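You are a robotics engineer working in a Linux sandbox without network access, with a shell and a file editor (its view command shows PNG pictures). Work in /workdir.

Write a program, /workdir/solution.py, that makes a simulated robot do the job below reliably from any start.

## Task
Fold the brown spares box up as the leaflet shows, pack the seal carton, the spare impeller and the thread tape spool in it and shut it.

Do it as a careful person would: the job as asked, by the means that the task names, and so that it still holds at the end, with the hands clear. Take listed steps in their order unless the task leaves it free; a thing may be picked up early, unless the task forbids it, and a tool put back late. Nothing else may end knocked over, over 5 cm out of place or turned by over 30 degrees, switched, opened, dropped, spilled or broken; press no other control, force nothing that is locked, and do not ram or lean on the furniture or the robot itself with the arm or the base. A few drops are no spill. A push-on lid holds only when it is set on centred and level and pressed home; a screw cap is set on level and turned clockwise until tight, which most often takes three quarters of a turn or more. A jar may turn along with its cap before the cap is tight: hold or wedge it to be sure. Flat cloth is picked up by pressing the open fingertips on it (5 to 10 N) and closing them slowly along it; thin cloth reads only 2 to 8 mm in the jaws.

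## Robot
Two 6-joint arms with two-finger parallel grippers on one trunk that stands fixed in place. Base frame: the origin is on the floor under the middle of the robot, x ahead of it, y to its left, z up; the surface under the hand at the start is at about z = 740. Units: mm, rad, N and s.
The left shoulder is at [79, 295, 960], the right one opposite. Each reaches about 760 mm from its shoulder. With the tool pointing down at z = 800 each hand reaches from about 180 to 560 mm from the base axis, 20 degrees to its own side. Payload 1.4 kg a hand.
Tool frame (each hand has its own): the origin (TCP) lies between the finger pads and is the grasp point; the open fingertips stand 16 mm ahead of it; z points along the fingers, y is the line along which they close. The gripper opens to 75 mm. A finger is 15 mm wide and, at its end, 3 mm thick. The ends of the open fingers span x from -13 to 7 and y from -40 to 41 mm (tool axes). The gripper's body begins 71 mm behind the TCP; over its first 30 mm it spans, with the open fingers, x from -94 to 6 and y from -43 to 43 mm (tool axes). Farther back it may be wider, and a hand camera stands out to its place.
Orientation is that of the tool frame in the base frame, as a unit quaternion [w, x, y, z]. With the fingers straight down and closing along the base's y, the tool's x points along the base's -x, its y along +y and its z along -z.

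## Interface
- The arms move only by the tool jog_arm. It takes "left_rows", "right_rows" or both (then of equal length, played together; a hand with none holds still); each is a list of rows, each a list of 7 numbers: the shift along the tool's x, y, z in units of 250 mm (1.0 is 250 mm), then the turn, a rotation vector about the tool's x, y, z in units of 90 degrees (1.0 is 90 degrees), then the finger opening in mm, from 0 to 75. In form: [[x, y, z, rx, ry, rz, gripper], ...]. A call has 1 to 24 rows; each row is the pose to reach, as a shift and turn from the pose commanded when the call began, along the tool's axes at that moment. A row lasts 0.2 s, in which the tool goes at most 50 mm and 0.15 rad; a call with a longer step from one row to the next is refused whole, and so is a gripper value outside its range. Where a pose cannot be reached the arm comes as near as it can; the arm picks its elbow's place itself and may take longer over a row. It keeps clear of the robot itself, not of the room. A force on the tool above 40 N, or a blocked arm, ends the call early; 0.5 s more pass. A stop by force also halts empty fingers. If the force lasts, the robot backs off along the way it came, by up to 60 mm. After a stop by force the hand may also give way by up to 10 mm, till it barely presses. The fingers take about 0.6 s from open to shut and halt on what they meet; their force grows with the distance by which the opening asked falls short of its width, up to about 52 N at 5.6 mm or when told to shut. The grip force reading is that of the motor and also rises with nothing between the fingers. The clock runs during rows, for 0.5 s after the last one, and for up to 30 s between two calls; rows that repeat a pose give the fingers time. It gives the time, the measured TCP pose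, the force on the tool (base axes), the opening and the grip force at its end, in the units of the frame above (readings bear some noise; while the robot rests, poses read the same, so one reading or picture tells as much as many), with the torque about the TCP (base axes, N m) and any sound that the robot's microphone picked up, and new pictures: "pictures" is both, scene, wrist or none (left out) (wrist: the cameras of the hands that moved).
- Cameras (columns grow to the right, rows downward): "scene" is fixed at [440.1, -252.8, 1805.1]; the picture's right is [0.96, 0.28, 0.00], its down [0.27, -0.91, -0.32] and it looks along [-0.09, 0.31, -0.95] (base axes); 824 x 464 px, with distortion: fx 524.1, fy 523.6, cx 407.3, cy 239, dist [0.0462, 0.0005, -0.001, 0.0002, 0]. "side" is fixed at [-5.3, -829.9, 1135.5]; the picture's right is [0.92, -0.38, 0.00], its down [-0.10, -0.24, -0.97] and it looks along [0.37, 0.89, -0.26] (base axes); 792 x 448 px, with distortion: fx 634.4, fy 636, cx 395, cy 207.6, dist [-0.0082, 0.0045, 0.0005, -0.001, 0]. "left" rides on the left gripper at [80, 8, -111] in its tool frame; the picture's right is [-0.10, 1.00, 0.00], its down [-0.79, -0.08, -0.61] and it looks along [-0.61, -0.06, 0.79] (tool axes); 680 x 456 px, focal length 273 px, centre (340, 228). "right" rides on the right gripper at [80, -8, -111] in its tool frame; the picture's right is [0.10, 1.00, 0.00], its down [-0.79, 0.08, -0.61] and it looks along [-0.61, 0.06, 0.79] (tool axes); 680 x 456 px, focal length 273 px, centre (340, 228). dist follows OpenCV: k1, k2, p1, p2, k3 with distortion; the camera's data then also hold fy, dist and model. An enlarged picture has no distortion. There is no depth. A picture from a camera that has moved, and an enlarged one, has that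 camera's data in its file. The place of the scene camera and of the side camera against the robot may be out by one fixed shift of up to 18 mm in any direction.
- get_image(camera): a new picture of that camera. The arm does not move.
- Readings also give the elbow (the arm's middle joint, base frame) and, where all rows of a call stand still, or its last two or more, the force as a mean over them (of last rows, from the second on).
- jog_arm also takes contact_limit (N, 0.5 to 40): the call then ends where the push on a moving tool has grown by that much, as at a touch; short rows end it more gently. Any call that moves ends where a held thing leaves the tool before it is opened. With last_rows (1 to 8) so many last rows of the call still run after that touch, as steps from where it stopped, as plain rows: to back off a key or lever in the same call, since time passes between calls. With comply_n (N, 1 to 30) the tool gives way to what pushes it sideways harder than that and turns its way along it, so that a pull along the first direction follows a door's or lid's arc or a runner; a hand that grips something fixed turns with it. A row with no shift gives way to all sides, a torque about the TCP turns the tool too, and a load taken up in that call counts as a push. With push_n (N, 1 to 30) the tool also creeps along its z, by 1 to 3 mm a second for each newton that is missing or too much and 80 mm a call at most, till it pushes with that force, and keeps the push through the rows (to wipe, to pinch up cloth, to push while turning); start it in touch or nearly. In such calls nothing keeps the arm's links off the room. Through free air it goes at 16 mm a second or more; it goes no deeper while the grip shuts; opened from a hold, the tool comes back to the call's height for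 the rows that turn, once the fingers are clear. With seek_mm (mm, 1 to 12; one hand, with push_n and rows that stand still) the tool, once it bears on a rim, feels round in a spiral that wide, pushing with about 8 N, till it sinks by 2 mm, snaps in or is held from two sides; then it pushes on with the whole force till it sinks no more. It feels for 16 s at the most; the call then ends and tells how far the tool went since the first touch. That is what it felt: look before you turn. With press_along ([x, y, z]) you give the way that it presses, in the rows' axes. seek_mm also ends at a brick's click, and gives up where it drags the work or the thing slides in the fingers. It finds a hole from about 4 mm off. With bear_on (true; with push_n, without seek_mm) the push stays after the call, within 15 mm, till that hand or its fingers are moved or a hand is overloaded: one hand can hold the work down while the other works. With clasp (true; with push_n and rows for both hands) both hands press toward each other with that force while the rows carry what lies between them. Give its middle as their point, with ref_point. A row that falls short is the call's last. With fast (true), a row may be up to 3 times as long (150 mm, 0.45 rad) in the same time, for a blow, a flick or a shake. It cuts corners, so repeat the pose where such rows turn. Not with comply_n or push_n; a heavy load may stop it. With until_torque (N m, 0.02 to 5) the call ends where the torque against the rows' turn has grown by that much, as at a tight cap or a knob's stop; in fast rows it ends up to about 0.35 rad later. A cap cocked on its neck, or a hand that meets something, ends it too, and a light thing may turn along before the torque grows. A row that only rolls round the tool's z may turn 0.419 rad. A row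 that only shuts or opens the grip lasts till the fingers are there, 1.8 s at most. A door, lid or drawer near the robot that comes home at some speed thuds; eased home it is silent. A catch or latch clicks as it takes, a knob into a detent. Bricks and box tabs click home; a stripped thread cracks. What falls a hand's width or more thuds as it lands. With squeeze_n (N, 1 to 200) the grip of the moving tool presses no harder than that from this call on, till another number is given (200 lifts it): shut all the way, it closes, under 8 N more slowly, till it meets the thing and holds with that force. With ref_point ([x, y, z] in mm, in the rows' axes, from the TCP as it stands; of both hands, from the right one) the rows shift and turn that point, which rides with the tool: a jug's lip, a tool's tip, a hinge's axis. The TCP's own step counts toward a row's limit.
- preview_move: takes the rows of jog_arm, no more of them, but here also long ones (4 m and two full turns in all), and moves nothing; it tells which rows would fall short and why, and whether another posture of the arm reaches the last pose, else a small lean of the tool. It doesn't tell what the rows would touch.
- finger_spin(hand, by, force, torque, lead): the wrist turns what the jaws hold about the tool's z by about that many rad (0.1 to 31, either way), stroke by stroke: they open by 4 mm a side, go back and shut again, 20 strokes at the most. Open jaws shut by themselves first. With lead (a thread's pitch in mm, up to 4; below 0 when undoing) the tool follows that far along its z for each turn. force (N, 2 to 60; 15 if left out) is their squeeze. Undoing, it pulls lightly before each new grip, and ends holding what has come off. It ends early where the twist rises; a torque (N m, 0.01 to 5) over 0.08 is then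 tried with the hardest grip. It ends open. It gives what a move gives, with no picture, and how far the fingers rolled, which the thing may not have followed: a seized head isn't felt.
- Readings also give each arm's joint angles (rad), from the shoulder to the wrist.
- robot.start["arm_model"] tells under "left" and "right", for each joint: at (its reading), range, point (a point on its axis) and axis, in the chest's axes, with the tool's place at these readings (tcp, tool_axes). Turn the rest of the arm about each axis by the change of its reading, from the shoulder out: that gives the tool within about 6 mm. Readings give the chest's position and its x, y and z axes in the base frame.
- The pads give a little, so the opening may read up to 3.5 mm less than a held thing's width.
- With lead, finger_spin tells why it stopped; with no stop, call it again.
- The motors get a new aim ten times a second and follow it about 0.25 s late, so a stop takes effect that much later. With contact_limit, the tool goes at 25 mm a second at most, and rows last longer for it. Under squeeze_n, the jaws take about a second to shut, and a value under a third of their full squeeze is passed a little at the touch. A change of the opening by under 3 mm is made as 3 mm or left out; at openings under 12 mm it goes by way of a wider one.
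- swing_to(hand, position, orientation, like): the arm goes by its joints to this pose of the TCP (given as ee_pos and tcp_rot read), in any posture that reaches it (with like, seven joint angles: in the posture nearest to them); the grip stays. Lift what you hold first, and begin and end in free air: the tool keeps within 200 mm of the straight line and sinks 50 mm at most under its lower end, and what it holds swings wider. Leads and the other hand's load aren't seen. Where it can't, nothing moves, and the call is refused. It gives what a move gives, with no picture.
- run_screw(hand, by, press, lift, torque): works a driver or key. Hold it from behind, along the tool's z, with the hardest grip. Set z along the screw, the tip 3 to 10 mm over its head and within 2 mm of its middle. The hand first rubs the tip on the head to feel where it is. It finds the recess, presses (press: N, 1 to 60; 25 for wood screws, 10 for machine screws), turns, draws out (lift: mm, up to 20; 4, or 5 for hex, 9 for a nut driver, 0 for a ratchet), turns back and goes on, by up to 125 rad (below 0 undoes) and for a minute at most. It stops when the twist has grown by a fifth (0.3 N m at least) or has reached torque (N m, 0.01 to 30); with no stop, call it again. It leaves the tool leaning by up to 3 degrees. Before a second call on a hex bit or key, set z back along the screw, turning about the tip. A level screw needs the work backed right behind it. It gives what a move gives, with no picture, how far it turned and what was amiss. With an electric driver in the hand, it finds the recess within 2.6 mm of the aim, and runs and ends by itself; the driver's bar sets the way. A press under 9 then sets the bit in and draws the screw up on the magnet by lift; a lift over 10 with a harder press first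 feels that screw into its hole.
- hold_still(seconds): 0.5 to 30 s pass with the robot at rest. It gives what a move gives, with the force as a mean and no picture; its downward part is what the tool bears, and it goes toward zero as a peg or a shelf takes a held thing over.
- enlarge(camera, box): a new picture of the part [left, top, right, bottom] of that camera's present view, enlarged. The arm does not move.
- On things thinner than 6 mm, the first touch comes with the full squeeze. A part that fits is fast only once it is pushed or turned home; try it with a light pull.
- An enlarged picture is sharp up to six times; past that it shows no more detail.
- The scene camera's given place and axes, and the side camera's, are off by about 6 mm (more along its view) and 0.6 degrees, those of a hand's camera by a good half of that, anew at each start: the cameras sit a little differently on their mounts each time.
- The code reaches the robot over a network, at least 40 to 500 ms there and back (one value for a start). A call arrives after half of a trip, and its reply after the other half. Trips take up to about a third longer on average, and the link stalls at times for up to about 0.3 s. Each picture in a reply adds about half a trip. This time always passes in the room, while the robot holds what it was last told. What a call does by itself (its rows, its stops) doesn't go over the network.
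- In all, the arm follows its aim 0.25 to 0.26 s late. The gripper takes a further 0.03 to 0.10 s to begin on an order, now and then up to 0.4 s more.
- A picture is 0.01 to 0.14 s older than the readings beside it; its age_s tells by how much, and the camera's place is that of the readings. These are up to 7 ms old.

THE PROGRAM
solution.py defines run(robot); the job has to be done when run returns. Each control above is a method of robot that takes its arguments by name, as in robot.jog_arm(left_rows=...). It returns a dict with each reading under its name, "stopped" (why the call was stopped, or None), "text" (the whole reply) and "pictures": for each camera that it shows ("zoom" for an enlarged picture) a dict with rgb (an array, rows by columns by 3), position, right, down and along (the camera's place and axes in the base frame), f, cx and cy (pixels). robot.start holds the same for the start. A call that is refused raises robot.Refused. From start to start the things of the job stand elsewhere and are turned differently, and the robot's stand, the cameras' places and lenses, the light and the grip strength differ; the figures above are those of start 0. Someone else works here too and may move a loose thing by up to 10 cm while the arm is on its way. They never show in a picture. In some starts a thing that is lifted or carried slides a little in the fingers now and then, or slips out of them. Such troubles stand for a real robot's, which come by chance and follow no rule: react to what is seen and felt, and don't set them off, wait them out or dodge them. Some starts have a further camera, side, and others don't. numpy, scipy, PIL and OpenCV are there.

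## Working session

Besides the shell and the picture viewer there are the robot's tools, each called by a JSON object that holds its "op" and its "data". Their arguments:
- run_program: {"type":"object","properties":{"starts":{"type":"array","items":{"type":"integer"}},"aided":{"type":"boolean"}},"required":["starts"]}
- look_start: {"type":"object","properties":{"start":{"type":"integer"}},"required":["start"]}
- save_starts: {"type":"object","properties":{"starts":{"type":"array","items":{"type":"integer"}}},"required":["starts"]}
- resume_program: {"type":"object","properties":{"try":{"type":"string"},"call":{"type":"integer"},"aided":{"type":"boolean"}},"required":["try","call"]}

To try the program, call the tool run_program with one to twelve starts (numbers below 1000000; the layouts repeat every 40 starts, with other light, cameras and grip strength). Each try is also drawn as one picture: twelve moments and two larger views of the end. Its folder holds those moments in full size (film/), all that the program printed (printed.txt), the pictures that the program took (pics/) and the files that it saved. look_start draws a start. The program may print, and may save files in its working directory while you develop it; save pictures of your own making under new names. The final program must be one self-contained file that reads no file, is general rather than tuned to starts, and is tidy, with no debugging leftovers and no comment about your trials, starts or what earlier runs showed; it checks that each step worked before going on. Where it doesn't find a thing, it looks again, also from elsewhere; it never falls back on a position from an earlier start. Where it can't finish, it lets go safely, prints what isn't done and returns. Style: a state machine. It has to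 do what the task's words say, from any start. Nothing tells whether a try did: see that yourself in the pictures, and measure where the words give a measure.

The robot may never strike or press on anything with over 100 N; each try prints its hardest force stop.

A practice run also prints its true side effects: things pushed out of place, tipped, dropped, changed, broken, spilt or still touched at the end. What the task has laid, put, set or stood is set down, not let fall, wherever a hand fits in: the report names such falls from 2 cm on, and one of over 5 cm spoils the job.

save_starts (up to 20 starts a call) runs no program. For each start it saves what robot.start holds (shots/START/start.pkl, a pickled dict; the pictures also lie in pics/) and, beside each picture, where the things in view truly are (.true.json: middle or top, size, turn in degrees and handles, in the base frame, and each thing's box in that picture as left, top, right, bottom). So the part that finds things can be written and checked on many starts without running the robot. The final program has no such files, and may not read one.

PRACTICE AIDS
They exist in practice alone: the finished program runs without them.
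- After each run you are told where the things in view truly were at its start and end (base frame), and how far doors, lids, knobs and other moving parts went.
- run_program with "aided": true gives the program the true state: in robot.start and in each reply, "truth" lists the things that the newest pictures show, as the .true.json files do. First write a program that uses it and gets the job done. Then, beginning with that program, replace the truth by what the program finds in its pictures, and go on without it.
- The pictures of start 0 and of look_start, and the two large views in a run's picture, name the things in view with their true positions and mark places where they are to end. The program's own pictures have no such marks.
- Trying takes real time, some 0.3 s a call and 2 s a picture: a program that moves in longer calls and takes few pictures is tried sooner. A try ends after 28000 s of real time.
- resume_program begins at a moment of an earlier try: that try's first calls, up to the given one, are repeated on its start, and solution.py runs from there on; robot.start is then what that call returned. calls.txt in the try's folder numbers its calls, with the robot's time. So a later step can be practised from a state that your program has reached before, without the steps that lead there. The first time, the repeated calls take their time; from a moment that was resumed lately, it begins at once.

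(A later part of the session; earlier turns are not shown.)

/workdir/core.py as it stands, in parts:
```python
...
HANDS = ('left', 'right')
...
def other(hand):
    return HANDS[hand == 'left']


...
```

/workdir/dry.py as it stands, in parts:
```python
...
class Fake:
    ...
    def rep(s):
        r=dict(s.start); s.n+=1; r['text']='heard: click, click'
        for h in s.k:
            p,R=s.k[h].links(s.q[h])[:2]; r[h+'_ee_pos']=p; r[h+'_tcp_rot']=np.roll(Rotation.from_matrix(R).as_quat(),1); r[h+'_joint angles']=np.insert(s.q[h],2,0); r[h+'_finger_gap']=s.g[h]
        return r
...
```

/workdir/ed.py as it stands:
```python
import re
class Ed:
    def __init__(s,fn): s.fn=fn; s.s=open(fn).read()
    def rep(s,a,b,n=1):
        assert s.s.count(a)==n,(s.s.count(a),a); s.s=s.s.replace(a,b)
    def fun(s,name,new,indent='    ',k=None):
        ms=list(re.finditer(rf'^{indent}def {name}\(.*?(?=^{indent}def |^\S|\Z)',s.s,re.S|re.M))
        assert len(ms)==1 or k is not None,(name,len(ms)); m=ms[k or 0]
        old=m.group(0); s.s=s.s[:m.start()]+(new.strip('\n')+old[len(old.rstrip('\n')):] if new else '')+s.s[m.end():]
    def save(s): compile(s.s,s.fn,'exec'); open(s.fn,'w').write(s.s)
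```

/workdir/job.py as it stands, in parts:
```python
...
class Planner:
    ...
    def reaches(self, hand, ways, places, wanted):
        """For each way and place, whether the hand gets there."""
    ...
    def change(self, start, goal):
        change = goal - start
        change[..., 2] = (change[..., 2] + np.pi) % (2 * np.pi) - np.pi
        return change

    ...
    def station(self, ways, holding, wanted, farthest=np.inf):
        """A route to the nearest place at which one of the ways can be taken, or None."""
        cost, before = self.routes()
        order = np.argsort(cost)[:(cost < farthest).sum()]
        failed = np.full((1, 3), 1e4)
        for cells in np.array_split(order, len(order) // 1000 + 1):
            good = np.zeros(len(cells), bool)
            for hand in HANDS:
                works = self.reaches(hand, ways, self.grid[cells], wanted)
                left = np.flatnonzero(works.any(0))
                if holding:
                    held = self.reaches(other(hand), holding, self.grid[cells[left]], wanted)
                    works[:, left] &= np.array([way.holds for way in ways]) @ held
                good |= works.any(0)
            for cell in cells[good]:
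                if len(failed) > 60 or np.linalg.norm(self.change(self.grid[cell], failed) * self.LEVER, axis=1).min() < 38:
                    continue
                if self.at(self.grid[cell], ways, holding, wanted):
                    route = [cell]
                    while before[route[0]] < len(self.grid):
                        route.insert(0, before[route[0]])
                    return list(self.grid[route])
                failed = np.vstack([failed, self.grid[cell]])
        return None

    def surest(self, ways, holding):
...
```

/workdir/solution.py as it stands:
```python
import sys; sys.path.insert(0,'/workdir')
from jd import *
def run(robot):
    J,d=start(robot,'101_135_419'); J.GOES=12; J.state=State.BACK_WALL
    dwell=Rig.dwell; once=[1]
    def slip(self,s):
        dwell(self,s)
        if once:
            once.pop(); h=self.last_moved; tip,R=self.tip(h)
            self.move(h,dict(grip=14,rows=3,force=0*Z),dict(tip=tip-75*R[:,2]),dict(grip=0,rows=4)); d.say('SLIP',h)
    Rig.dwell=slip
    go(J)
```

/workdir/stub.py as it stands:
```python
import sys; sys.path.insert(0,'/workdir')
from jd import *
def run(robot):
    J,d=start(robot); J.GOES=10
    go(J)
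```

```bash
cd /workdir && cat > e26.py <<'EOF'
from ed import Ed
e=Ed('job.py')
e.rep("""        failed = np.full((1, 3), 1e4)
        for cells in np.array_split(order, len(order) // 1000 + 1):
            good = np.zeros(len(cells), bool)
            for hand in HANDS:
                works = self.reaches(hand, ways, self.grid[cells], wanted)
                left = np.flatnonzero(works.any(0))
                if holding:
                    held = self.reaches(other(hand), holding, self.grid[cells[left]], wanted)
                    works[:, left] &= np.array([way.holds for way in ways]) @ held
                good |= works.any(0)
            for cell in cells[good]:
                if len(failed) > 60 or np.linalg.norm(self.change(self.grid[cell], failed) * self.LEVER, axis=1).min() < 38:
                    continue
""","""        failed, tries = np.full((1, 3), 1e4), np.full((len(HANDS), len(ways)), 40)
        for cells in np.array_split(order, len(order) // 1000 + 1):
            likely = np.array([self.reaches(hand, ways, self.grid[cells], wanted) for hand in HANDS])
            for hand, works in zip(HANDS, likely) if holding else ():
                left = np.flatnonzero(works.any(0))
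                held = self.reaches(other(hand), holding, self.grid[cells[left]], wanted)
                works[:, left] &= np.array([way.holds for way in ways]) @ held
            for cell, works in zip(cells, np.moveaxis(likely, -1, 0)):
                if not (tries[works] > 0).any() or np.linalg.norm(self.change(self.grid[cell], failed) * self.LEVER, axis=1).min() < 38:
                    continue
""")
e.rep("""                failed = np.vstack([failed, self.grid[cell]])
        return None
""","""                failed, tries = np.vstack([failed, self.grid[cell]]), tries - works
        return None
""")
e.save()
EOF
python e26.py; time python dry.py 23 3 30 31 2>&1 | cut -c1-420; python dry.py 17 v 2>&1 | tail -8 | cut -c1-200;  python dry.py 36 v 2>&1 | tail -8 | cut -c1-200
```

```text
23 >S(440,280,334) L.l12 >(380,300,304) R.l12 >(400,300,294) L.l12 >(420,300,314) LB.l0 >(420,280,324) RB.l0 I.l12 >(400,200,24) LF.r-12 >(340,100,354) RF.r0 >(380,160,314) >(380,300,204) F.l0 >(420,280,234) wall.r1 >(500,140,154) RW.r46 >(480,120,134) LW.r46 flap.l16 ASIDE >(440,100,134) impe.r15 >(420,60,124) cart.r15 >(420,60,94) spoo.l15 >(400,200,24) shut.l25 [] 398c 34s
3 >S(320,320,158) L.l-12 >(340,320,138) L.l12 >(400,320,118) R.l12 >(380,280,38) RB.l0 >(400,300,18) LB.l0 I.l12 >(360,220,28) LF.r-12 >(300,140,358) RF.r0 >(360,360,198) F.l0 >(480,400,188) wall.l1 >(420,200,128) LW.r46 >(440,180,88) RW.l46 >(500,180,78) flap.r46 impe.l0 >(500,200,78) cart.l15 >(420,80,78) spoo.r24 >(400,220,28) shut.l25 [] 371c 30s
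30 R.l25 >(440,240,244) L.l12 >(440,260,264) R.l0 >(500,260,314) LB.l0 >(440,260,344) RB.l0 >(460,260,344) I.l12 >(540,120,14) >(540,40,14) LF.r-12 >(540,280,134) RF.l12 >(560,300,164) >(500,280,184) F.l10 >(520,280,174) wall.l1 >(520,120,154) RW.r46 >(480,120,134) LW.r46 flap.l16 >(500,100,54) >(480,80,54) impe.r24 >(500,80,54) cart.l0 PULLED ASIDE >(480,0,54) spoo.r24 >(460,220,14) shut.l25 [] 404c 32s
31 L.l25 >(500,120,64) L.l12 >(500,120,74) R.l12 >(500,80,34) RB.l0 >(500,80,14) LB.l0 >(460,120,354) I.l12 >(460,120,14) LF.r-12 >(520,120,114) RF.l12 >(500,200,174) F.l10 >(500,200,164) wall.l1 >(500,120,154) RW.r46 >(480,120,134) LW.r46 flap.l16 >(480,60,104) impe.r15 cart.r24 PULLED ASIDE >(460,40,94) spoo.r24 >(480,200,24) >(500,240,14) shut.l25 [] 387c 30s
 seen {'LB': '88+-3.0', 'L': '87+-3.0'}
== BACK_EARS call 110 t=0 box (440,180,26)
== FRONT_EARS call 110 t=0 box (440,180,26)
plan left ('I', 1, 12, 0) None
While turning the front ears in: the left hand cannot reach [508.  40. 742.].
== RECOVER call 115 t=0 box (440,180,26)
halted
17 >S(480,160,6) L.l35 >(460,180,56) L.l12 >(460,180,66) R.l12 >(440,180,26) RB.l0 LB.l0 I.l12 [] 115c 11s
 deep 0 -4.874893560147948 [ 1.5  3.7 -3.8]
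 deep -3.0 3.1614987456176853 [ 0.  -0.9  3.2]
 deep -1.2831007526293887 -2.483263294880876 [ 1.2  1.9 -2.1]
 deep -2.953058729557914 3.023835104649557 [ 0.1 -0.8  3.1]
While rolling the front wall over the ears: the top of the front wall does not bend.
== RECOVER call 207 t=0 box (480,240,176)
halted
36 >S(520,160,36) L.l25 >(480,160,56) L.l12 >(480,160,76) R.l12 >(500,180,26) RB.l0 LB.l0 >(460,200,16) I.l12 >(440,160,16) LF.r-12 >(500,180,96) >(500,180,126) RF.l12 >(500,240,166) >(480,240,176) F.
real	1m3.619s
user	1m52.357s
sys	0m10.462s
```

```bash
cd /workdir && cp stub.py solution.py
```

```text
(no output)
```

{"op": "run_program", "data": {"starts": [203,204,206,208,211,216,219,223,225,227,230,231], "aided": true}}

```text
start 203: the program ran to its end; ended at 1814 s after 804 calls; force stops 0; side effects: none; picture: runs/110_start203/film.png
truly, at the start (base frame, mm): brown spares box middle [381.0, 242.0, 741.0], turned 157.0 degrees; seal carton middle [512.0, 16.0, 752.0], turned 56.0 degrees; brown spares box inside top [380.0, 241.0, 743.0], turned 157.0 degrees; spare impeller middle [319.0, -114.0, 751.0], turned -46.0 degrees; thread tape spool middle [477.0, -163.0, 749.0], turned -96.0 degrees; brown spares box back wall middle [345.0, 155.0, 741.0], turned to -0.0 degrees (shut 90.0, open 0.0); brown spares box right back ear middle [240.0, 200.0, 741.0], turned to 0.0 degrees (shut 90.0, open 0.0); brown spares box right side middle [275.0, 286.0, 741.0], turned to -0.0 degrees (shut 90.0, open 0.0); brown spares box lid middle [311.0, 73.0, 741.0], turned to -0.0 degrees (shut 90.0, open 0.0); brown spares box left back ear middle [451.0, 113.0, 741.0], turned to 0.0 degrees (shut 90.0, open 0.0); brown spares box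 front wall middle [417.0, 329.0, 741.0], turned to -0.0 degrees (shut 90.0, open 0.0); brown spares box left side middle [486.0, 199.0, 741.0], turned to -0.0 degrees (shut 90.0, open 0.0); brown spares box right lid wing middle [215.0, 110.0, 741.0], turned to 0.0 degrees (shut 90.0, open 0.0); brown spares box right front ear middle [311.0, 372.0, 741.0], turned to -0.0 degrees (shut 90.0, open 0.0); brown spares box wall top middle [429.0, 358.0, 741.0], turned to -0.0 degrees (shut 90.0, open 0.0); brown spares box left lid wing middle [404.0, 31.0, 741.0], turned to 0.0 degrees (shut 90.0, open 0.0)
truly, at the end (base frame, mm): brown spares box inside top [425.0, 189.0, 743.0], turned 16.0 degrees; brown spares box back wall middle [407.0, 252.0, 769.0], turned to 87.9 degrees (shut 90.0, open 0.0); brown spares box lid middle [424.0, 194.0, 793.0], turned to 95.2 degrees (shut 90.0, open 0.0); brown spares box left lid wing middle [345.0, 169.0, 773.0], turned to 89.0 degrees (shut 90.0, open 0.0); brown spares box left side middle [342.0, 163.0, 769.0], turned to 89.8 degrees (shut 90.0, open 0.0); brown spares box right side middle [509.0, 211.0, 769.0], turned to 89.8 degrees (shut 90.0, open 0.0); brown spares box wall top middle [443.0, 126.0, 797.0], turned to 79.4 degrees (shut 90.0, open 0.0); brown spares box lid flap middle [441.0, 134.0, 767.0], turned to 84.6 degrees (shut 90.0, open 0.0); brown spares box inner wall middle [442.0, 129.0, 771.0], turned to 99.7 degrees (shut 90.0, open 0.0); brown spares box front wall middle [444.0, 123.0, 769.0], turned to 89.6 degrees (shut 90.0, open 0.0)
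truly, parts that move: brown spares box back wall turns from 90 (shut) to 0 (open) degrees: -0 at the start, -0.7 to 90.4 on the way, 87.9 at the end; brown spares box right back ear turns from 90 (shut) to 0 (open) degrees: 0 at the start, -23.1 to 147 on the way, 89.5 at the end; brown spares box right side turns from 90 (shut) to 0 (open) degrees: -0 at the start, -0 to 146.2 on the way, 89.8 at the end; brown spares box lid turns from 90 (shut) to 0 (open) degrees: -0 at the start, -2.8 to 95.2 on the way, 95.2 at the end; brown spares box left back ear turns from 90 (shut) to 0 (open) degrees: 0 at the start, -33.6 to 148.1 on the way, 89.5 at the end; brown spares box front wall turns from 90 (shut) to 0 (open) degrees: -0 at the start, -1.6 to 90.5 on the way, 89.6 at the end; brown spares box left side turns from 90 (shut) to 0 (open) degrees: -0 at the start, -0 to 149.6 on the way, 89.8 at the end; brown spares box right lid wing turns from 90 (shut) to 0 (open) degrees: 0 at the start, 0 to 150.6 on the way, 88.9 at the end
The box is folded, packed and shut.

start 204: the program ran to its end; ended at 1944 s after 835 calls; force stops 0; side effects: none; picture: runs/110_start204/film.png
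truly, at the start (base frame, mm): brown spares box middle [525.0, 82.0, 741.0], turned 18.0 degrees; seal carton middle [351.0, -108.0, 752.0], turned 77.0 degrees; brown spares box inside top [525.0, 83.0, 743.0], turned 18.0 degrees; spare impeller middle [495.0, -154.0, 751.0], turned -84.0 degrees; thread tape spool middle [377.0, -282.0, 749.0], turned -39.0 degrees; brown spares box left back ear middle [388.0, 135.0, 741.0], turned to 0.0 degrees (shut 90.0, open 0.0); brown spares box left side middle [417.0, 46.0, 741.0], turned to -0.0 degrees (shut 90.0, open 0.0); brown spares box left front ear middle [445.0, -42.0, 741.0], turned to -0.0 degrees (shut 90.0, open 0.0); brown spares box left lid wing middle [371.0, 227.0, 741.0], turned to 0.0 degrees (shut 90.0, open 0.0); brown spares box back wall middle [496.0, 171.0, 741.0], turned to -0.0 degrees (shut 90.0, open 0.0); brown spares box lid middle [469.0, 256.0, 741.0], turned to -0.0 degrees (shut 90.0, open 0.0); brown spares box front wall middle [554.0, -8.0, 741.0], turned to -0.0 degrees (shut 90.0, open 0.0); brown spares box wall top middle [564.0, -38.0, 741.0], turned to -0.0 degrees (shut 90.0, open 0.0); brown spares box inner wall middle [573.0, -67.0, 741.0], turned to -0.0 degrees (shut 90.0, open 0.0); brown spares box lid flap middle [443.0, 336.0, 741.0], turned to -0.0 degrees (shut 90.0, open 0.0); brown spares box right back ear middle [605.0, 205.0, 741.0], turned to 0.0 degrees (shut 90.0, open 0.0)
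truly, at the end (base frame, mm): brown spares box middle [441.0, 258.0, 741.0], turned 14.0 degrees; brown spares box inside top [441.0, 260.0, 743.0], turned 14.0 degrees; brown spares box back wall middle [425.0, 324.0, 769.0], turned to 87.8 degrees (shut 90.0, open 0.0); brown spares box left lid wing middle [360.0, 243.0, 773.0], turned to 88.9 degrees (shut 90.0, open 0.0); brown spares box left side middle [357.0, 238.0, 769.0], turned to 89.7 degrees (shut 90.0, open 0.0); brown spares box lid middle [440.0, 265.0, 794.0], turned to 94.6 degrees (shut 90.0, open 0.0); brown spares box wall top middle [456.0, 197.0, 797.0], turned to 80.8 degrees (shut 90.0, open 0.0); brown spares box lid flap middle [454.0, 205.0, 768.0], turned to 85.3 degrees (shut 90.0, open 0.0); brown spares box inner wall middle [455.0, 200.0, 770.0], turned to 98.4 degrees (shut 90.0, open 0.0); brown spares box right side middle [525.0, 279.0, 769.0], turned to 89.7 degrees (shut 90.0, open 0.0); brown spares box front wall middle [457.0, 193.0, 769.0], turned to 89.6 degrees (shut 90.0, open 0.0)
truly, parts that move: brown spares box left back ear turns from 90 (shut) to 0 (open) degrees: 0 at the start, -22.6 to 148 on the way, 89.5 at the end; brown spares box left side turns from 90 (shut) to 0 (open) degrees: -0 at the start, -0 to 146 on the way, 89.7 at the end; brown spares box left front ear turns from 90 (shut) to 0 (open) degrees: -0 at the start, -22.3 to 148.4 on the way, 89.6 at the end; brown spares box left lid wing turns from 90 (shut) to 0 (open) degrees: 0 at the start, 0 to 149.3 on the way, 88.9 at the end; brown spares box back wall turns from 90 (shut) to 0 (open) degrees: -0 at the start, -1.8 to 90.4 on the way, 87.8 at the end; brown spares box lid turns from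 90 (shut) to 0 (open) degrees: -0 at the start, -5.6 to 94.6 on the way, 94.6 at the end; brown spares box front wall turns from 90 (shut) to 0 (open) degrees: -0 at the start, -0.5 to 90.5 on the way, 89.6 at the end; brown spares box wall top turns from 90 (shut) to 0 (open) degrees: -0 at the start, -1.3 to 97.9 on the way, 80.8 at the end
While folding the wings and the flap: a move was stopped: out of reach.
The box is folded, packed and shut.

start 206: the program ran to its end; ended at 1630 s after 846 calls; force stops 0; side effects: none; picture: runs/110_start206/film.png
truly, at the start (base frame, mm): brown spares box middle [446.0, 248.0, 741.0], turned 149.0 degrees; seal carton middle [429.0, -142.0, 752.0], turned 148.0 degrees; brown spares box inside top [445.0, 246.0, 743.0], turned 149.0 degrees; spare impeller middle [524.0, -93.0, 751.0], turned -35.0 degrees; thread tape spool middle [310.0, -111.0, 749.0], turned -91.0 degrees; brown spares box right back ear middle [300.0, 228.0, 741.0], turned to 0.0 degrees (shut 90.0, open 0.0); brown spares box right side middle [348.0, 307.0, 741.0], turned to -0.0 degrees (shut 90.0, open 0.0); brown spares box back wall middle [397.0, 167.0, 741.0], turned to -0.0 degrees (shut 90.0, open 0.0); brown spares box right lid wing middle [261.0, 142.0, 741.0], turned to 0.0 degrees (shut 90.0, open 0.0); brown spares box lid middle [350.0, 91.0, 741.0], turned to -0.0 degrees (shut 90.0, open 0.0); brown spares box right front ear middle [397.0, 386.0, 741.0], turned to -0.0 degrees (shut 90.0, open 0.0); brown spares box front wall middle [495.0, 328.0, 741.0], turned to -0.0 degrees (shut 90.0, open 0.0); brown spares box lid flap middle [306.0, 19.0, 741.0], turned to -0.0 degrees (shut 90.0,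 open 0.0); brown spares box left back ear middle [495.0, 110.0, 741.0], turned to 0.0 degrees (shut 90.0, open 0.0); brown spares box left lid wing middle [436.0, 36.0, 741.0], turned to 0.0 degrees (shut 90.0, open 0.0); brown spares box left side middle [543.0, 189.0, 741.0], turned to -0.0 degrees (shut 90.0, open 0.0)
truly, at the end (base frame, mm): brown spares box middle [418.0, 13.0, 741.0], turned -160.0 degrees; seal carton middle [466.0, 40.0, 755.0], turned -71.0 degrees; brown spares box inside top [419.0, 11.0, 743.0], turned -160.0 degrees; spare impeller middle [431.0, -11.0, 754.0], turned 151.0 degrees; thread tape spool middle [371.0, 9.0, 752.0], turned 98.0 degrees; brown spares box wall top middle [396.0, 72.0, 797.0], turned to 79.6 degrees (shut 90.0, open 0.0)
truly, parts that move: brown spares box right back ear turns from 90 (shut) to 0 (open) degrees: 0 at the start, -24.1 to 147.2 on the way, 89.5 at the end; brown spares box right side turns from 90 (shut) to 0 (open) degrees: -0 at the start, -0 to 146.6 on the way, 89.7 at the end; brown spares box back wall turns from 90 (shut) to 0 (open) degrees: -0 at the start, -0.8 to 90.4 on the way, 87.8 at the end; brown spares box right lid wing turns from 90 (shut) to 0 (open) degrees: 0 at the start, 0 to 148.7 on the way, 88.4 at the end; brown spares box lid turns from 90 (shut) to 0 (open) degrees: -0 at the start, -3.8 to 94.6 on the way, 94.6 at the end; brown spares box right front ear turns from 90 (shut) to 0 (open) degrees: -0 at the start, -23.8 to 147.3 on the way, 89.6 at the end; brown spares box front wall turns from 90 (shut) to 0 (open) degrees: -0 at the start, -1.3 to 90.4 on the way, 89.6 at the end; brown spares box lid flap turns from 90 (shut) to 0 (open) degrees: -0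 at the start, -0 to 121.8 on the way, 85.2 at the end
While packing the parts: the right hand cannot reach [435.  77. 797.].
The box is folded, packed and shut.

start 208: the program ran to its end; ended at 575 s after 233 calls; force stops 0; side effects: none; picture: runs/110_start208/film.png
truly, at the start (base frame, mm): brown spares box middle [289.0, 144.0, 741.0], turned -2.0 degrees; seal carton middle [404.0, -82.0, 752.0], turned -87.0 degrees; brown spares box inside top [289.0, 146.0, 743.0], turned -2.0 degrees; spare impeller middle [283.0, -108.0, 751.0], turned 29.0 degrees; thread tape spool middle [533.0, -60.0, 749.0], turned 134.0 degrees; brown spares box back wall middle [293.0, 238.0, 741.0], turned to -0.0 degrees (shut 90.0, open 0.0); brown spares box front wall middle [285.0, 50.0, 741.0], turned to -0.0 degrees (shut 90.0, open 0.0); brown spares box right side middle [403.0, 139.0, 741.0], turned to -0.0 degrees (shut 90.0, open 0.0); brown spares box left side middle [175.0, 149.0, 741.0], turned to -0.0 degrees (shut 90.0, open 0.0); brown spares box right back ear middle [407.0, 232.0, 741.0], turned to 0.0 degrees (shut 90.0, open 0.0); brown spares box wall top middle [284.0, 19.0, 741.0], turned to -0.0 degrees (shut 90.0, open 0.0); brown spares box left back ear middle [179.0, 241.0, 741.0], turned to 0.0 degrees (shut 90.0, open 0.0); brown spares box right front ear middle [399.0, 47.0, 741.0], turned to -0.0 degrees (shut 90.0, open 0.0); brown spares box left front ear middle [171.0, 56.0, 741.0], turned to -0.0 degrees (shut 90.0, open 0.0); brown spares box inner wall middle [283.0, -11.0, 741.0], turned to -0.0 degrees (shut 90.0, open 0.0); brown spares box lid middle [297.0, 327.0, 741.0], turned to -0.0 degrees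 (shut 90.0, open 0.0)
truly, at the end (base frame, mm): brown spares box middle [320.0, 182.0, 742.0], turned 28.0 degrees; seal carton middle [424.0, -154.0, 752.0], turned -83.0 degrees; brown spares box inside top [320.0, 184.0, 743.0], turned 28.0 degrees; spare impeller middle [365.0, -329.0, 751.0], turned 99.0 degrees; thread tape spool middle [267.0, -329.0, 749.0], turned -51.0 degrees; brown spares box lid flap middle [195.0, 418.0, 741.0], turned to 0.0 degrees (shut 90.0, open 0.0); brown spares box right lid wing middle [323.0, 395.0, 742.0], turned to 0.0 degrees (shut 90.0, open 0.0); brown spares box lid middle [234.0, 344.0, 742.0], turned to -0.0 degrees (shut 90.0, open 0.0); brown spares box right back ear middle [361.0, 307.0, 769.0], turned to -15.5 degrees (shut 90.0, open 0.0); brown spares box left lid wing middle [143.0, 298.0, 742.0], turned to 0.5 degrees (shut 90.0, open 0.0); brown spares box back wall middle [276.0, 265.0, 742.0], turned to 0.0 degrees (shut 90.0, open 0.0); brown spares box left back ear middle [176.0, 210.0, 742.0], turned to 0.7 degrees (shut 90.0, open 0.0); brown spares box right side middle [397.0, 223.0, 769.0], turned to 88.9 degrees (shut 90.0, open 0.0); brown spares box left side middle [220.0, 128.0, 742.0], turned to 0.7 degrees (shut 90.0, open 0.0); brown spares box right front ear middle [447.0, 146.0, 769.0], turned to -15.2 degrees (shut 90.0, open 0.0); leaflet middle [605.0, 262.0, 873.0], turned -84.0 degrees
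truly, parts that move: brown spares box back wall turns from 90 (shut) to 0 (open) degrees: -0 at the start, -1.2 to 0.3 on the way, 0 at the end; brown spares box front wall turns from 90 (shut) to 0 (open) degrees: -0 at the start, -0 to 0.8 on the way, 0.5 at the end; brown spares box right side turns from 90 (shut) to 0 (open) degrees: -0 at the start, -0 to 149.2 on the way, 88.9 at the end; brown spares box left side turns from 90 (shut) to 0 (open) degrees: -0 at the start, -0 to 1.2 on the way, 0.7 at the end; brown spares box right back ear turns from 90 (shut) to 0 (open) degrees: 0 at the start, -31.7 to 0.1 on the way, -15.5 at the end; brown spares box wall top turns from 90 (shut) to 0 (open) degrees: -0 at the start, -0 to -0 on the way, 0 at the end; brown spares box left back ear turns from 90 (shut) to 0 (open) degrees: 0 at the start, 0 to 0.7 on the way, 0.7 at the end; brown spares box right front ear turns from 90 (shut) to 0 (open) degrees: -0 at the start, -31.2 to -0 on the way, -15.2 at the end
carton has been moved.
While standing the sides up: there is no place at which the hands reach the box.
While standing the sides up: there is no place at which the hands reach the box.
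While standing the sides up: there is no place at which the hands reach the box.
While standing the sides up: there is no place at which the hands reach the box.
While standing the sides up: there is no place at which the hands reach the box.
While standing the sides up: there is no place at which the hands reach the box.
While standing the sides up: there is no place at which the hands reach the box.
Not done: standing the sides up; turning the back ears in; turning the front ears in; rolling the front wall o

start 211: the program ran to its end; ended at 2143 s after 877 calls; force stops 0; side effects: sp tape on the floor; sp tape was dropped, not set down; picture: runs/110_start211/film.png
truly, at the start (base frame, mm): brown spares box middle [313.0, 235.0, 741.0], turned 0.0 degrees; seal carton middle [301.0, -77.0, 752.0], turned -96.0 degrees; brown spares box inside top [313.0, 237.0, 743.0], turned 0.0 degrees; spare impeller middle [355.0, -182.0, 751.0], turned 112.0 degrees; thread tape spool middle [480.0, -58.0, 749.0], turned -35.0 degrees; brown spares box back wall middle [314.0, 330.0, 741.0], turned to -0.0 degrees (shut 90.0, open 0.0); brown spares box front wall middle [312.0, 141.0, 741.0], turned to -0.0 degrees (shut 90.0, open 0.0); brown spares box right side middle [427.0, 234.0, 741.0], turned to -0.0 degrees (shut 90.0, open 0.0); brown spares box inner wall middle [311.0, 80.0, 741.0], turned to -0.0 degrees (shut 90.0, open 0.0); brown spares box left side middle [199.0, 236.0, 741.0], turned to -0.0 degrees (shut 90.0, open 0.0); brown spares box wall top middle [312.0, 110.0, 741.0], turned to -0.0 degrees (shut 90.0, open 0.0); brown spares box right back ear middle [428.0, 327.0, 741.0], turned to 0.0 degrees (shut 90.0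, open 0.0); brown spares box right front ear middle [426.0, 142.0, 741.0], turned to -0.0 degrees (shut 90.0, open 0.0); brown spares box left back ear middle [200.0, 329.0, 741.0], turned to 0.0 degrees (shut 90.0, open 0.0); brown spares box left front ear middle [198.0, 144.0, 741.0], turned to -0.0 degrees (shut 90.0, open 0.0); brown spares box lid middle [314.0, 419.0, 741.0], turned to -0.0 degrees (shut 90.0, open 0.0)
truly, at the end (base frame, mm): brown spares box middle [455.0, 193.0, 741.0], turned 48.0 degrees; seal carton middle [428.0, 151.0, 755.0], turned -43.0 degrees; brown spares box inside top [454.0, 194.0, 743.0], turned 48.0 degrees; spare impeller middle [439.0, 204.0, 754.0], turned -89.0 degrees; thread tape spool middle [278.0, -450.0, 9.0], turned -37.0 degrees; brown spares box lid flap middle [309.0, 326.0, 875.0], turned to 71.5 degrees (shut 90.0, open 0.0); brown spares box right lid wing middle [402.0, 353.0, 833.0], turned to 89.0 degrees (shut 90.0, open 0.0); brown spares box lid middle [339.0, 299.0, 815.0], turned to -0.3 degrees (shut 90.0, open 0.0); brown spares box left lid wing middle [291.0, 231.0, 833.0], turned to 88.6 degrees (shut 90.0, open 0.0); brown spares box back wall middle [390.0, 253.0, 759.0], turned to 39.1 degrees (shut 90.0, open 0.0); brown spares box right back ear middle [446.0, 279.0, 769.0], turned to 87.0 degrees (shut 90.0, open 0.0); brown spares box left back ear middle [368.0, 194.0, 770.0], turned to 87.0 degrees (shut 90.0, open 0.0); brown spares box right side middle [513.0, 258.0, 769.0], turned to 89.3 degrees (shut 90.0, open 0.0); brown spares box left side middle [397.0, 129.0, 769.0], turned to 89.0 degrees (shut 90.0, open 0.0); brown spares box wall top middle [502.0, 151.0, 797.0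], turned to 79.6 degrees (shut 90.0, open 0.0); brown spares box inner wall middle [499.0, 153.0, 771.0], turned to 99.6 degrees (shut 90.0, open 0.0)
truly, parts that move: brown spares box back wall turns from 90 (shut) to 0 (open) degrees: -0 at the start, -1.8 to 88.2 on the way, 39.1 at the end; brown spares box front wall turns from 90 (shut) to 0 (open) degrees: -0 at the start, -0.8 to 90.5 on the way, 89.6 at the end; brown spares box right side turns from 90 (shut) to 0 (open) degrees: -0 at the start, -0 to 148.2 on the way, 89.3 at the end; brown spares box inner wall turns from 90 (shut) to 0 (open) degrees: -0 at the start, -0 to 109.9 on the way, 99.6 at the end; brown spares box left side turns from 90 (shut) to 0 (open) degrees: -0 at the start, -0 to 148.7 on the way, 89 at the end; brown spares box wall top turns from 90 (shut) to 0 (open) degrees: -0 at the start, -1.2 to 98 on the way, 79.6 at the end; brown spares box right back ear turns from 90 (shut) to 0 (open) degrees: 0 at the start, -27.8 to 147.8 on the way, 87 at the end; brown spares box right front ear turns from 90 (shut) to 0 (open) degrees: -0 at the start, -27.8 to 147.7 on the way, 89.6 at the end
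ding the wings and the flap: a move was stopped: out of reach.
While folding the wings and the flap: a move was stopped: out of reach.
While folding the wings and the flap: a move was stopped: out of reach.
While packing the parts: the thread tape spool is out of reach.
While packing the parts: the thread tape spool is out of reach.
While packing the parts: the thread tape spool is out of reach.
While packing the parts: the thread tape spool is out of reach.
While packing the parts: the thread tape spool is out of reach.
While packing the parts: the thread tape spool is out of reach.
While packing the parts: the thread tape spool is out of reach.
Not done: packing the parts; shutting the lid

start 216: the program ran to its end; ended at 1636 s after 855 calls; force stops 0; side effects: none; picture: runs/110_start216/film.png
truly, at the start (base frame, mm): brown spares box middle [467.0, 157.0, 741.0], turned -9.0 degrees; seal carton middle [424.0, -114.0, 752.0], turned -102.0 degrees; brown spares box inside top [468.0, 159.0, 743.0], turned -9.0 degrees; spare impeller middle [623.0, -53.0, 751.0], turned -101.0 degrees; thread tape spool middle [578.0, -142.0, 749.0], turned 11.0 degrees; brown spares box left side middle [355.0, 176.0, 741.0], turned to -0.0 degrees (shut 90.0, open 0.0); brown spares box left front ear middle [340.0, 85.0, 741.0], turned to -0.0 degrees (shut 90.0, open 0.0); brown spares box left back ear middle [370.0, 267.0, 741.0], turned to 0.0 degrees (shut 90.0, open 0.0); brown spares box front wall middle [452.0, 64.0, 741.0], turned to -0.0 degrees (shut 90.0, open 0.0); brown spares box back wall middle [483.0, 250.0, 741.0], turned to -0.0 degrees (shut 90.0, open 0.0); brown spares box inner wall middle [442.0, 4.0, 741.0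], turned to -0.0 degrees (shut 90.0, open 0.0); brown spares box wall top middle [447.0, 34.0, 741.0], turned to -0.0 degrees (shut 90.0, open 0.0); brown spares box left lid wing middle [397.0, 358.0, 741.0], turned to 0.0 degrees (shut 90.0, open 0.0); brown spares box lid middle [497.0, 338.0, 741.0], turned to -0.0 degrees (shut 90.0, open 0.0); brown spares box right side middle [580.0, 139.0, 741.0], turned to -0.0 degrees (shut 90.0, open 0.0); brown spares box right front ear middle [565.0, 47.0, 741.0], turned to -0.0 degrees (shut 90.0, open 0.0)
truly, at the end (base frame, mm): brown spares box middle [380.0, -22.0, 741.0], turned -170.0 degrees; seal carton middle [428.0, -5.0, 755.0], turned -82.0 degrees; brown spares box inside top [380.0, -24.0, 743.0], turned -170.0 degrees; spare impeller middle [388.0, -52.0, 754.0], turned 72.0 degrees; thread tape spool middle [339.0, -21.0, 752.0], turned -160.0 degrees
truly, parts that move: brown spares box left side turns from 90 (shut) to 0 (open) degrees: -0 at the start, -0 to 146.4 on the way, 89.7 at the end; brown spares box left front ear turns from 90 (shut) to 0 (open) degrees: -0 at the start, -23.5 to 148.1 on the way, 89.6 at the end; brown spares box left back ear turns from 90 (shut) to 0 (open) degrees: 0 at the start, -23.8 to 147.2 on the way, 89.5 at the end; brown spares box front wall turns from 90 (shut) to 0 (open) degrees: -0 at the start, -1.8 to 90.4 on the way, 89.6 at the end; brown spares box back wall turns from 90 (shut) to 0 (open) degrees: -0 at the start, -1.5 to 90.5 on the way, 87.8 at the end; brown spares box inner wall turns from 90 (shut) to 0 (open) degrees: -0 at the start, -0 to 108.6 on the way, 99 at the end; brown spares box wall top turns from 90 (shut) to 0 (open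) degrees: -0 at the start, -1.3 to 97.2 on the way, 80.1 at the end; brown spares box left lid wing turns from 90 (shut) to 0 (open) degrees: 0 at the start, 0 to 149.8 on the way, 88.8 at the end
The box is folded, packed and shut.

start 219: the program ran to its end; ended at 1701 s after 909 calls; force stops 0; side effects: none; picture: runs/110_start219/film.png
truly, at the start (base frame, mm): brown spares box middle [459.0, 92.0, 741.0], turned 2.0 degrees; seal carton middle [427.0, -164.0, 752.0], turned -15.0 degrees; brown spares box inside top [459.0, 94.0, 743.0], turned 2.0 degrees; spare impeller middle [626.0, -105.0, 751.0], turned -11.0 degrees; thread tape spool middle [395.0, -289.0, 749.0], turned 159.0 degrees; brown spares box left side middle [345.0, 89.0, 741.0], turned to -0.0 degrees (shut 90.0, open 0.0); brown spares box left back ear middle [343.0, 182.0, 741.0], turned to 0.0 degrees (shut 90.0, open 0.0); brown spares box left front ear middle [348.0, -4.0, 741.0], turned to -0.0 degrees (shut 90.0, open 0.0); brown spares box back wall middle [457.0, 186.0, 741.0], turned to -0.0 degrees (shut 90.0, open 0.0); brown spares box left lid wing middle [352.0, 275.0, 741.0], turned to 0.0 degrees (shut 90.0, open 0.0); brown spares box front wall middle [462.0, -2.0, 741.0], turned to -0.0 degrees (shut 90.0, open 0.0); brown spares box wall top middle [462.0, -33.0, 741.0], turned to -0.0 degrees (shut 90.0, open 0.0); brown spares box lid middle [454.0, 275.0, 741.0], turned to -0.0 degrees (shut 90.0, open 0.0); brown spares box inner wall middle [463.0, -64.0, 741.0], turned to -0.0 degrees (shut 90.0, open 0.0); brown spares box right side middle [573.0, 95.0, 741.0], turned to -0.0 degrees (shut 90.0, open 0.0); brown spares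 box right back ear middle [571.0, 188.0, 741.0], turned to 0.0 degrees (shut 90.0, open 0.0)
truly, at the end (base frame, mm): brown spares box middle [403.0, 2.0, 741.0], turned -168.0 degrees; seal carton middle [454.0, 24.0, 755.0], turned 102.0 degrees; brown spares box inside top [404.0, 0.0, 743.0], turned -168.0 degrees; spare impeller middle [415.0, -24.0, 754.0], turned -90.0 degrees; thread tape spool middle [358.0, 5.0, 752.0], turned 65.0 degrees
truly, parts that move: brown spares box left side turns from 90 (shut) to 0 (open) degrees: -0 at the start, -0 to 145.9 on the way, 88.7 at the end; brown spares box left back ear turns from 90 (shut) to 0 (open) degrees: 0 at the start, -22.2 to 147.9 on the way, 89.5 at the end; brown spares box left front ear turns from 90 (shut) to 0 (open) degrees: -0 at the start, -22 to 148.2 on the way, 89.6 at the end; brown spares box back wall turns from 90 (shut) to 0 (open) degrees: -0 at the start, -1.8 to 90.5 on the way, 87.8 at the end; brown spares box left lid wing turns from 90 (shut) to 0 (open) degrees: 0 at the start, 0 to 149.9 on the way, 88.6 at the end; brown spares box front wall turns from 90 (shut) to 0 (open) degrees: -0 at the start, -1.3 to 90.4 on the way, 89.6 at the end; brown spares box wall top turns from 90 (shut) to 0 (open) degrees: -0 at the start, -1.9 to 97.4 on the way, 79.6 at the end; brown spares box lid turns from 90 (shut) to 0 (open) degrees: -0 at the start, -4.6 to 94.4 on the way, 94.4 at the end
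While packing the parts: the right hand cannot reach [454.  49. 822.].
The box is folded, packed and shut.

start 223: the program ran to its end; ended at 2048 s after 950 calls; force stops 0; side effects: none; picture: runs/110_start223/film.png
truly, at the start (base frame, mm): brown spares box middle [446.0, 151.0, 741.0], turned -26.0 degrees; seal carton middle [529.0, -100.0, 752.0], turned -119.0 degrees; brown spares box inside top [447.0, 153.0, 743.0], turned -26.0 degrees; spare impeller middle [600.0, 0.0, 751.0], turned -1.0 degrees; thread tape spool middle [344.0, -114.0, 749.0], turned 172.0 degrees; brown spares box inner wall middle [378.0, 11.0, 741.0], turned to -0.0 degrees (shut 90.0, open 0.0); brown spares box left side middle [343.0, 201.0, 741.0], turned to -0.0 degrees (shut 90.0, open 0.0); brown spares box wall top middle [392.0, 39.0, 741.0], turned to -0.0 degrees (shut 90.0, open 0.0); brown spares box left front ear middle [303.0, 118.0, 741.0], turned to -0.0 degrees (shut 90.0, open 0.0); brown spares box left back ear middle [384.0, 284.0, 741.0], turned to 0.0 degrees (shut 90.0, open 0.0); brown spares box front wall middle [405.0, 66.0, 741.0], turned to -0.0 degrees (shut 90.0, open 0.0); brown spares box back wall middle [487.0, 236.0, 741.0], turned to -0.0 degrees (shut 90.0, open 0.0); brown spares box right front ear middle [508.0, 18.0, 741.0], turned to -0.0 degrees (shut 90.0, open 0.0); brown spares box left lid wing middle [435.0, 364.0, 741.0], turned to 0.0 degrees (shut 90.0, open 0.0); brown spares box lid middle [526.0, 316.0, 741.0], turned to -0.0 degrees (shut 90.0, open 0.0); brown spares box right side middle [549.0, 102.0, 741.0], turned to -0.0 degrees (shut 90.0, open 0.0)
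truly, at the end (base frame, mm): brown spares box middle [426.0, 283.0, 741.0], turned 35.0 degrees; brown spares box back wall middle [387.0, 338.0, 769.0], turned to 87.8 degrees (shut 90.0, open 0.0); brown spares box lid middle [422.0, 289.0, 794.0], turned to 94.5 degrees (shut 90.0, open 0.0); brown spares box left lid wing middle [356.0, 240.0, 773.0], turned to 88.6 degrees (shut 90.0, open 0.0); brown spares box left side middle [356.0, 233.0, 769.0], turned to 89.7 degrees (shut 90.0, open 0.0); brown spares box right side middle [497.0, 333.0, 769.0], turned to 89.7 degrees (shut 90.0, open 0.0); brown spares box wall top middle [463.0, 231.0, 797.0], turned to 79.4 degrees (shut 90.0, open 0.0); brown spares box lid flap middle [458.0, 238.0, 768.0], turned to 85.3 degrees (shut 90.0, open 0.0); brown spares box inner wall middle [461.0, 235.0, 771.0], turned to 99.8 degrees (shut 90.0, open 0.0); brown spares box front wall middle [465.0, 229.0, 769.0], turned to 89.6 degrees (shut 90.0, open 0.0)
truly, parts that move: brown spares box inner wall turns from 90 (shut) to 0 (open) degrees: -0 at the start, -0 to 109.4 on the way, 99.8 at the end; brown spares box left side turns from 90 (shut) to 0 (open) degrees: -0 at the start, -0 to 146.4 on the way, 89.7 at the end; brown spares box wall top turns from 90 (shut) to 0 (open) degrees: -0 at the start, -1.2 to 97 on the way, 79.4 at the end; brown spares box left front ear turns from 90 (shut) to 0 (open) degrees: -0 at the start, -23.4 to 148.4 on the way, 89.6 at the end; brown spares box left back ear turns from 90 (shut) to 0 (open) degrees: 0 at the start, -23.7 to 148 on the way, 89.5 at the end; brown spares box front wall turns from 90 (shut) to 0 (open) degrees: -0 at the start, -1.3 to 90.4 on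 the way, 89.6 at the end; brown spares box back wall turns from 90 (shut) to 0 (open) degrees: -0 at the start, -0.8 to 90.4 on the way, 87.8 at the end; brown spares box right front ear turns from 90 (shut) to 0 (open) degrees: -0 at the start, -28 to 147.6 on the way, 89.6 at the end
While rolling the front wall over the ears: the inner wall is not between the fingers.
While packing the parts: the spare impeller is not where it was.
While packing the parts: the thread tape spool is not where it was.
While packing the parts: the thread tape spool is not where it was.
While packing the parts: the thread tape spool is not where it was.
While packing the parts: the thread tape spool has been moved.
The box is folded, packed and shut.

start 225: the program ran to its end; ended at 1602 s after 833 calls; force stops 0; side effects: none; picture: runs/110_start225/film.png
truly, at the start (base frame, mm): brown spares box middle [368.0, 178.0, 741.0], turned -23.0 degrees; seal carton middle [419.0, -62.0, 752.0], turned -112.0 degrees; brown spares box inside top [368.0, 180.0, 743.0], turned -23.0 degrees; spare impeller middle [338.0, -80.0, 751.0], turned 173.0 degrees; thread tape spool middle [380.0, -208.0, 749.0], turned -115.0 degrees; brown spares box front wall middle [331.0, 92.0, 741.0], turned to -0.0 degrees (shut 90.0, open 0.0); brown spares box wall top middle [319.0, 63.0, 741.0], turned to -0.0 degrees (shut 90.0, open 0.0); brown spares box left front ear middle [226.0, 138.0, 741.0], turned to -0.0 degrees (shut 90.0, open 0.0); brown spares box inner wall middle [307.0, 35.0, 741.0], turned to -0.0 degrees (shut 90.0, open 0.0); brown spares box left side middle [262.0, 223.0, 741.0], turned to -0.0 degrees (shut 90.0, open 0.0); brown spares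 box right front ear middle [436.0, 49.0, 741.0], turned to -0.0 degrees (shut 90.0, open 0.0); brown spares box right side middle [473.0, 134.0, 741.0], turned to -0.0 degrees (shut 90.0, open 0.0); brown spares box back wall middle [404.0, 265.0, 741.0], turned to -0.0 degrees (shut 90.0, open 0.0); brown spares box left back ear middle [299.0, 308.0, 741.0], turned to 0.0 degrees (shut 90.0, open 0.0); brown spares box right back ear middle [509.0, 219.0, 741.0], turned to 0.0 degrees (shut 90.0, open 0.0); brown spares box lid middle [439.0, 347.0, 741.0], turned to -0.0 degrees (shut 90.0, open 0.0)
truly, at the end (base frame, mm): brown spares box middle [389.0, -4.0, 741.0], turned -171.0 degrees; seal carton middle [433.0, 17.0, 755.0], turned -81.0 degrees; brown spares box inside top [389.0, -6.0, 743.0], turned -171.0 degrees; spare impeller middle [400.0, -34.0, 754.0], turned 77.0 degrees; thread tape spool middle [348.0, 5.0, 752.0], turned 149.0 degrees; brown spares box wall top middle [379.0, 59.0, 797.0], turned to 79.3 degrees (shut 90.0, open 0.0)
truly, parts that move: brown spares box front wall turns from 90 (shut) to 0 (open) degrees: -0 at the start, -1 to 90.5 on the way, 89.6 at the end; brown spares box wall top turns from 90 (shut) to 0 (open) degrees: -0 at the start, -1.5 to 97.3 on the way, 79.3 at the end; brown spares box left front ear turns from 90 (shut) to 0 (open) degrees: -0 at the start, -22 to 148.6 on the way, 89.6 at the end; brown spares box inner wall turns from 90 (shut) to 0 (open) degrees: -0 at the start, -0 to 108.4 on the way, 99.8 at the end; brown spares box left side turns from 90 (shut) to 0 (open) degrees: -0 at the start, -0 to 145.9 on the way, 88.8 at the end; brown spares box right front ear turns from 90 (shut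) to 0 (open) degrees: -0 at the start, -27.8 to 147.9 on the way, 89.6 at the end; brown spares box right side turns from 90 (shut) to 0 (open) degrees: -0 at the start, -0 to 148.1 on the way, 89.8 at the end; brown spares box back wall turns from 90 (shut) to 0 (open) degrees: -0 at the start, -0.7 to 90.4 on the way, 87.8 at the end
While standing the sides up: the box does not look as expected.
The box is folded, packed and shut.

start 227: the program ran to its end; ended at 1628 s after 800 calls; force stops 0; side effects: none; picture: runs/110_start227/film.png
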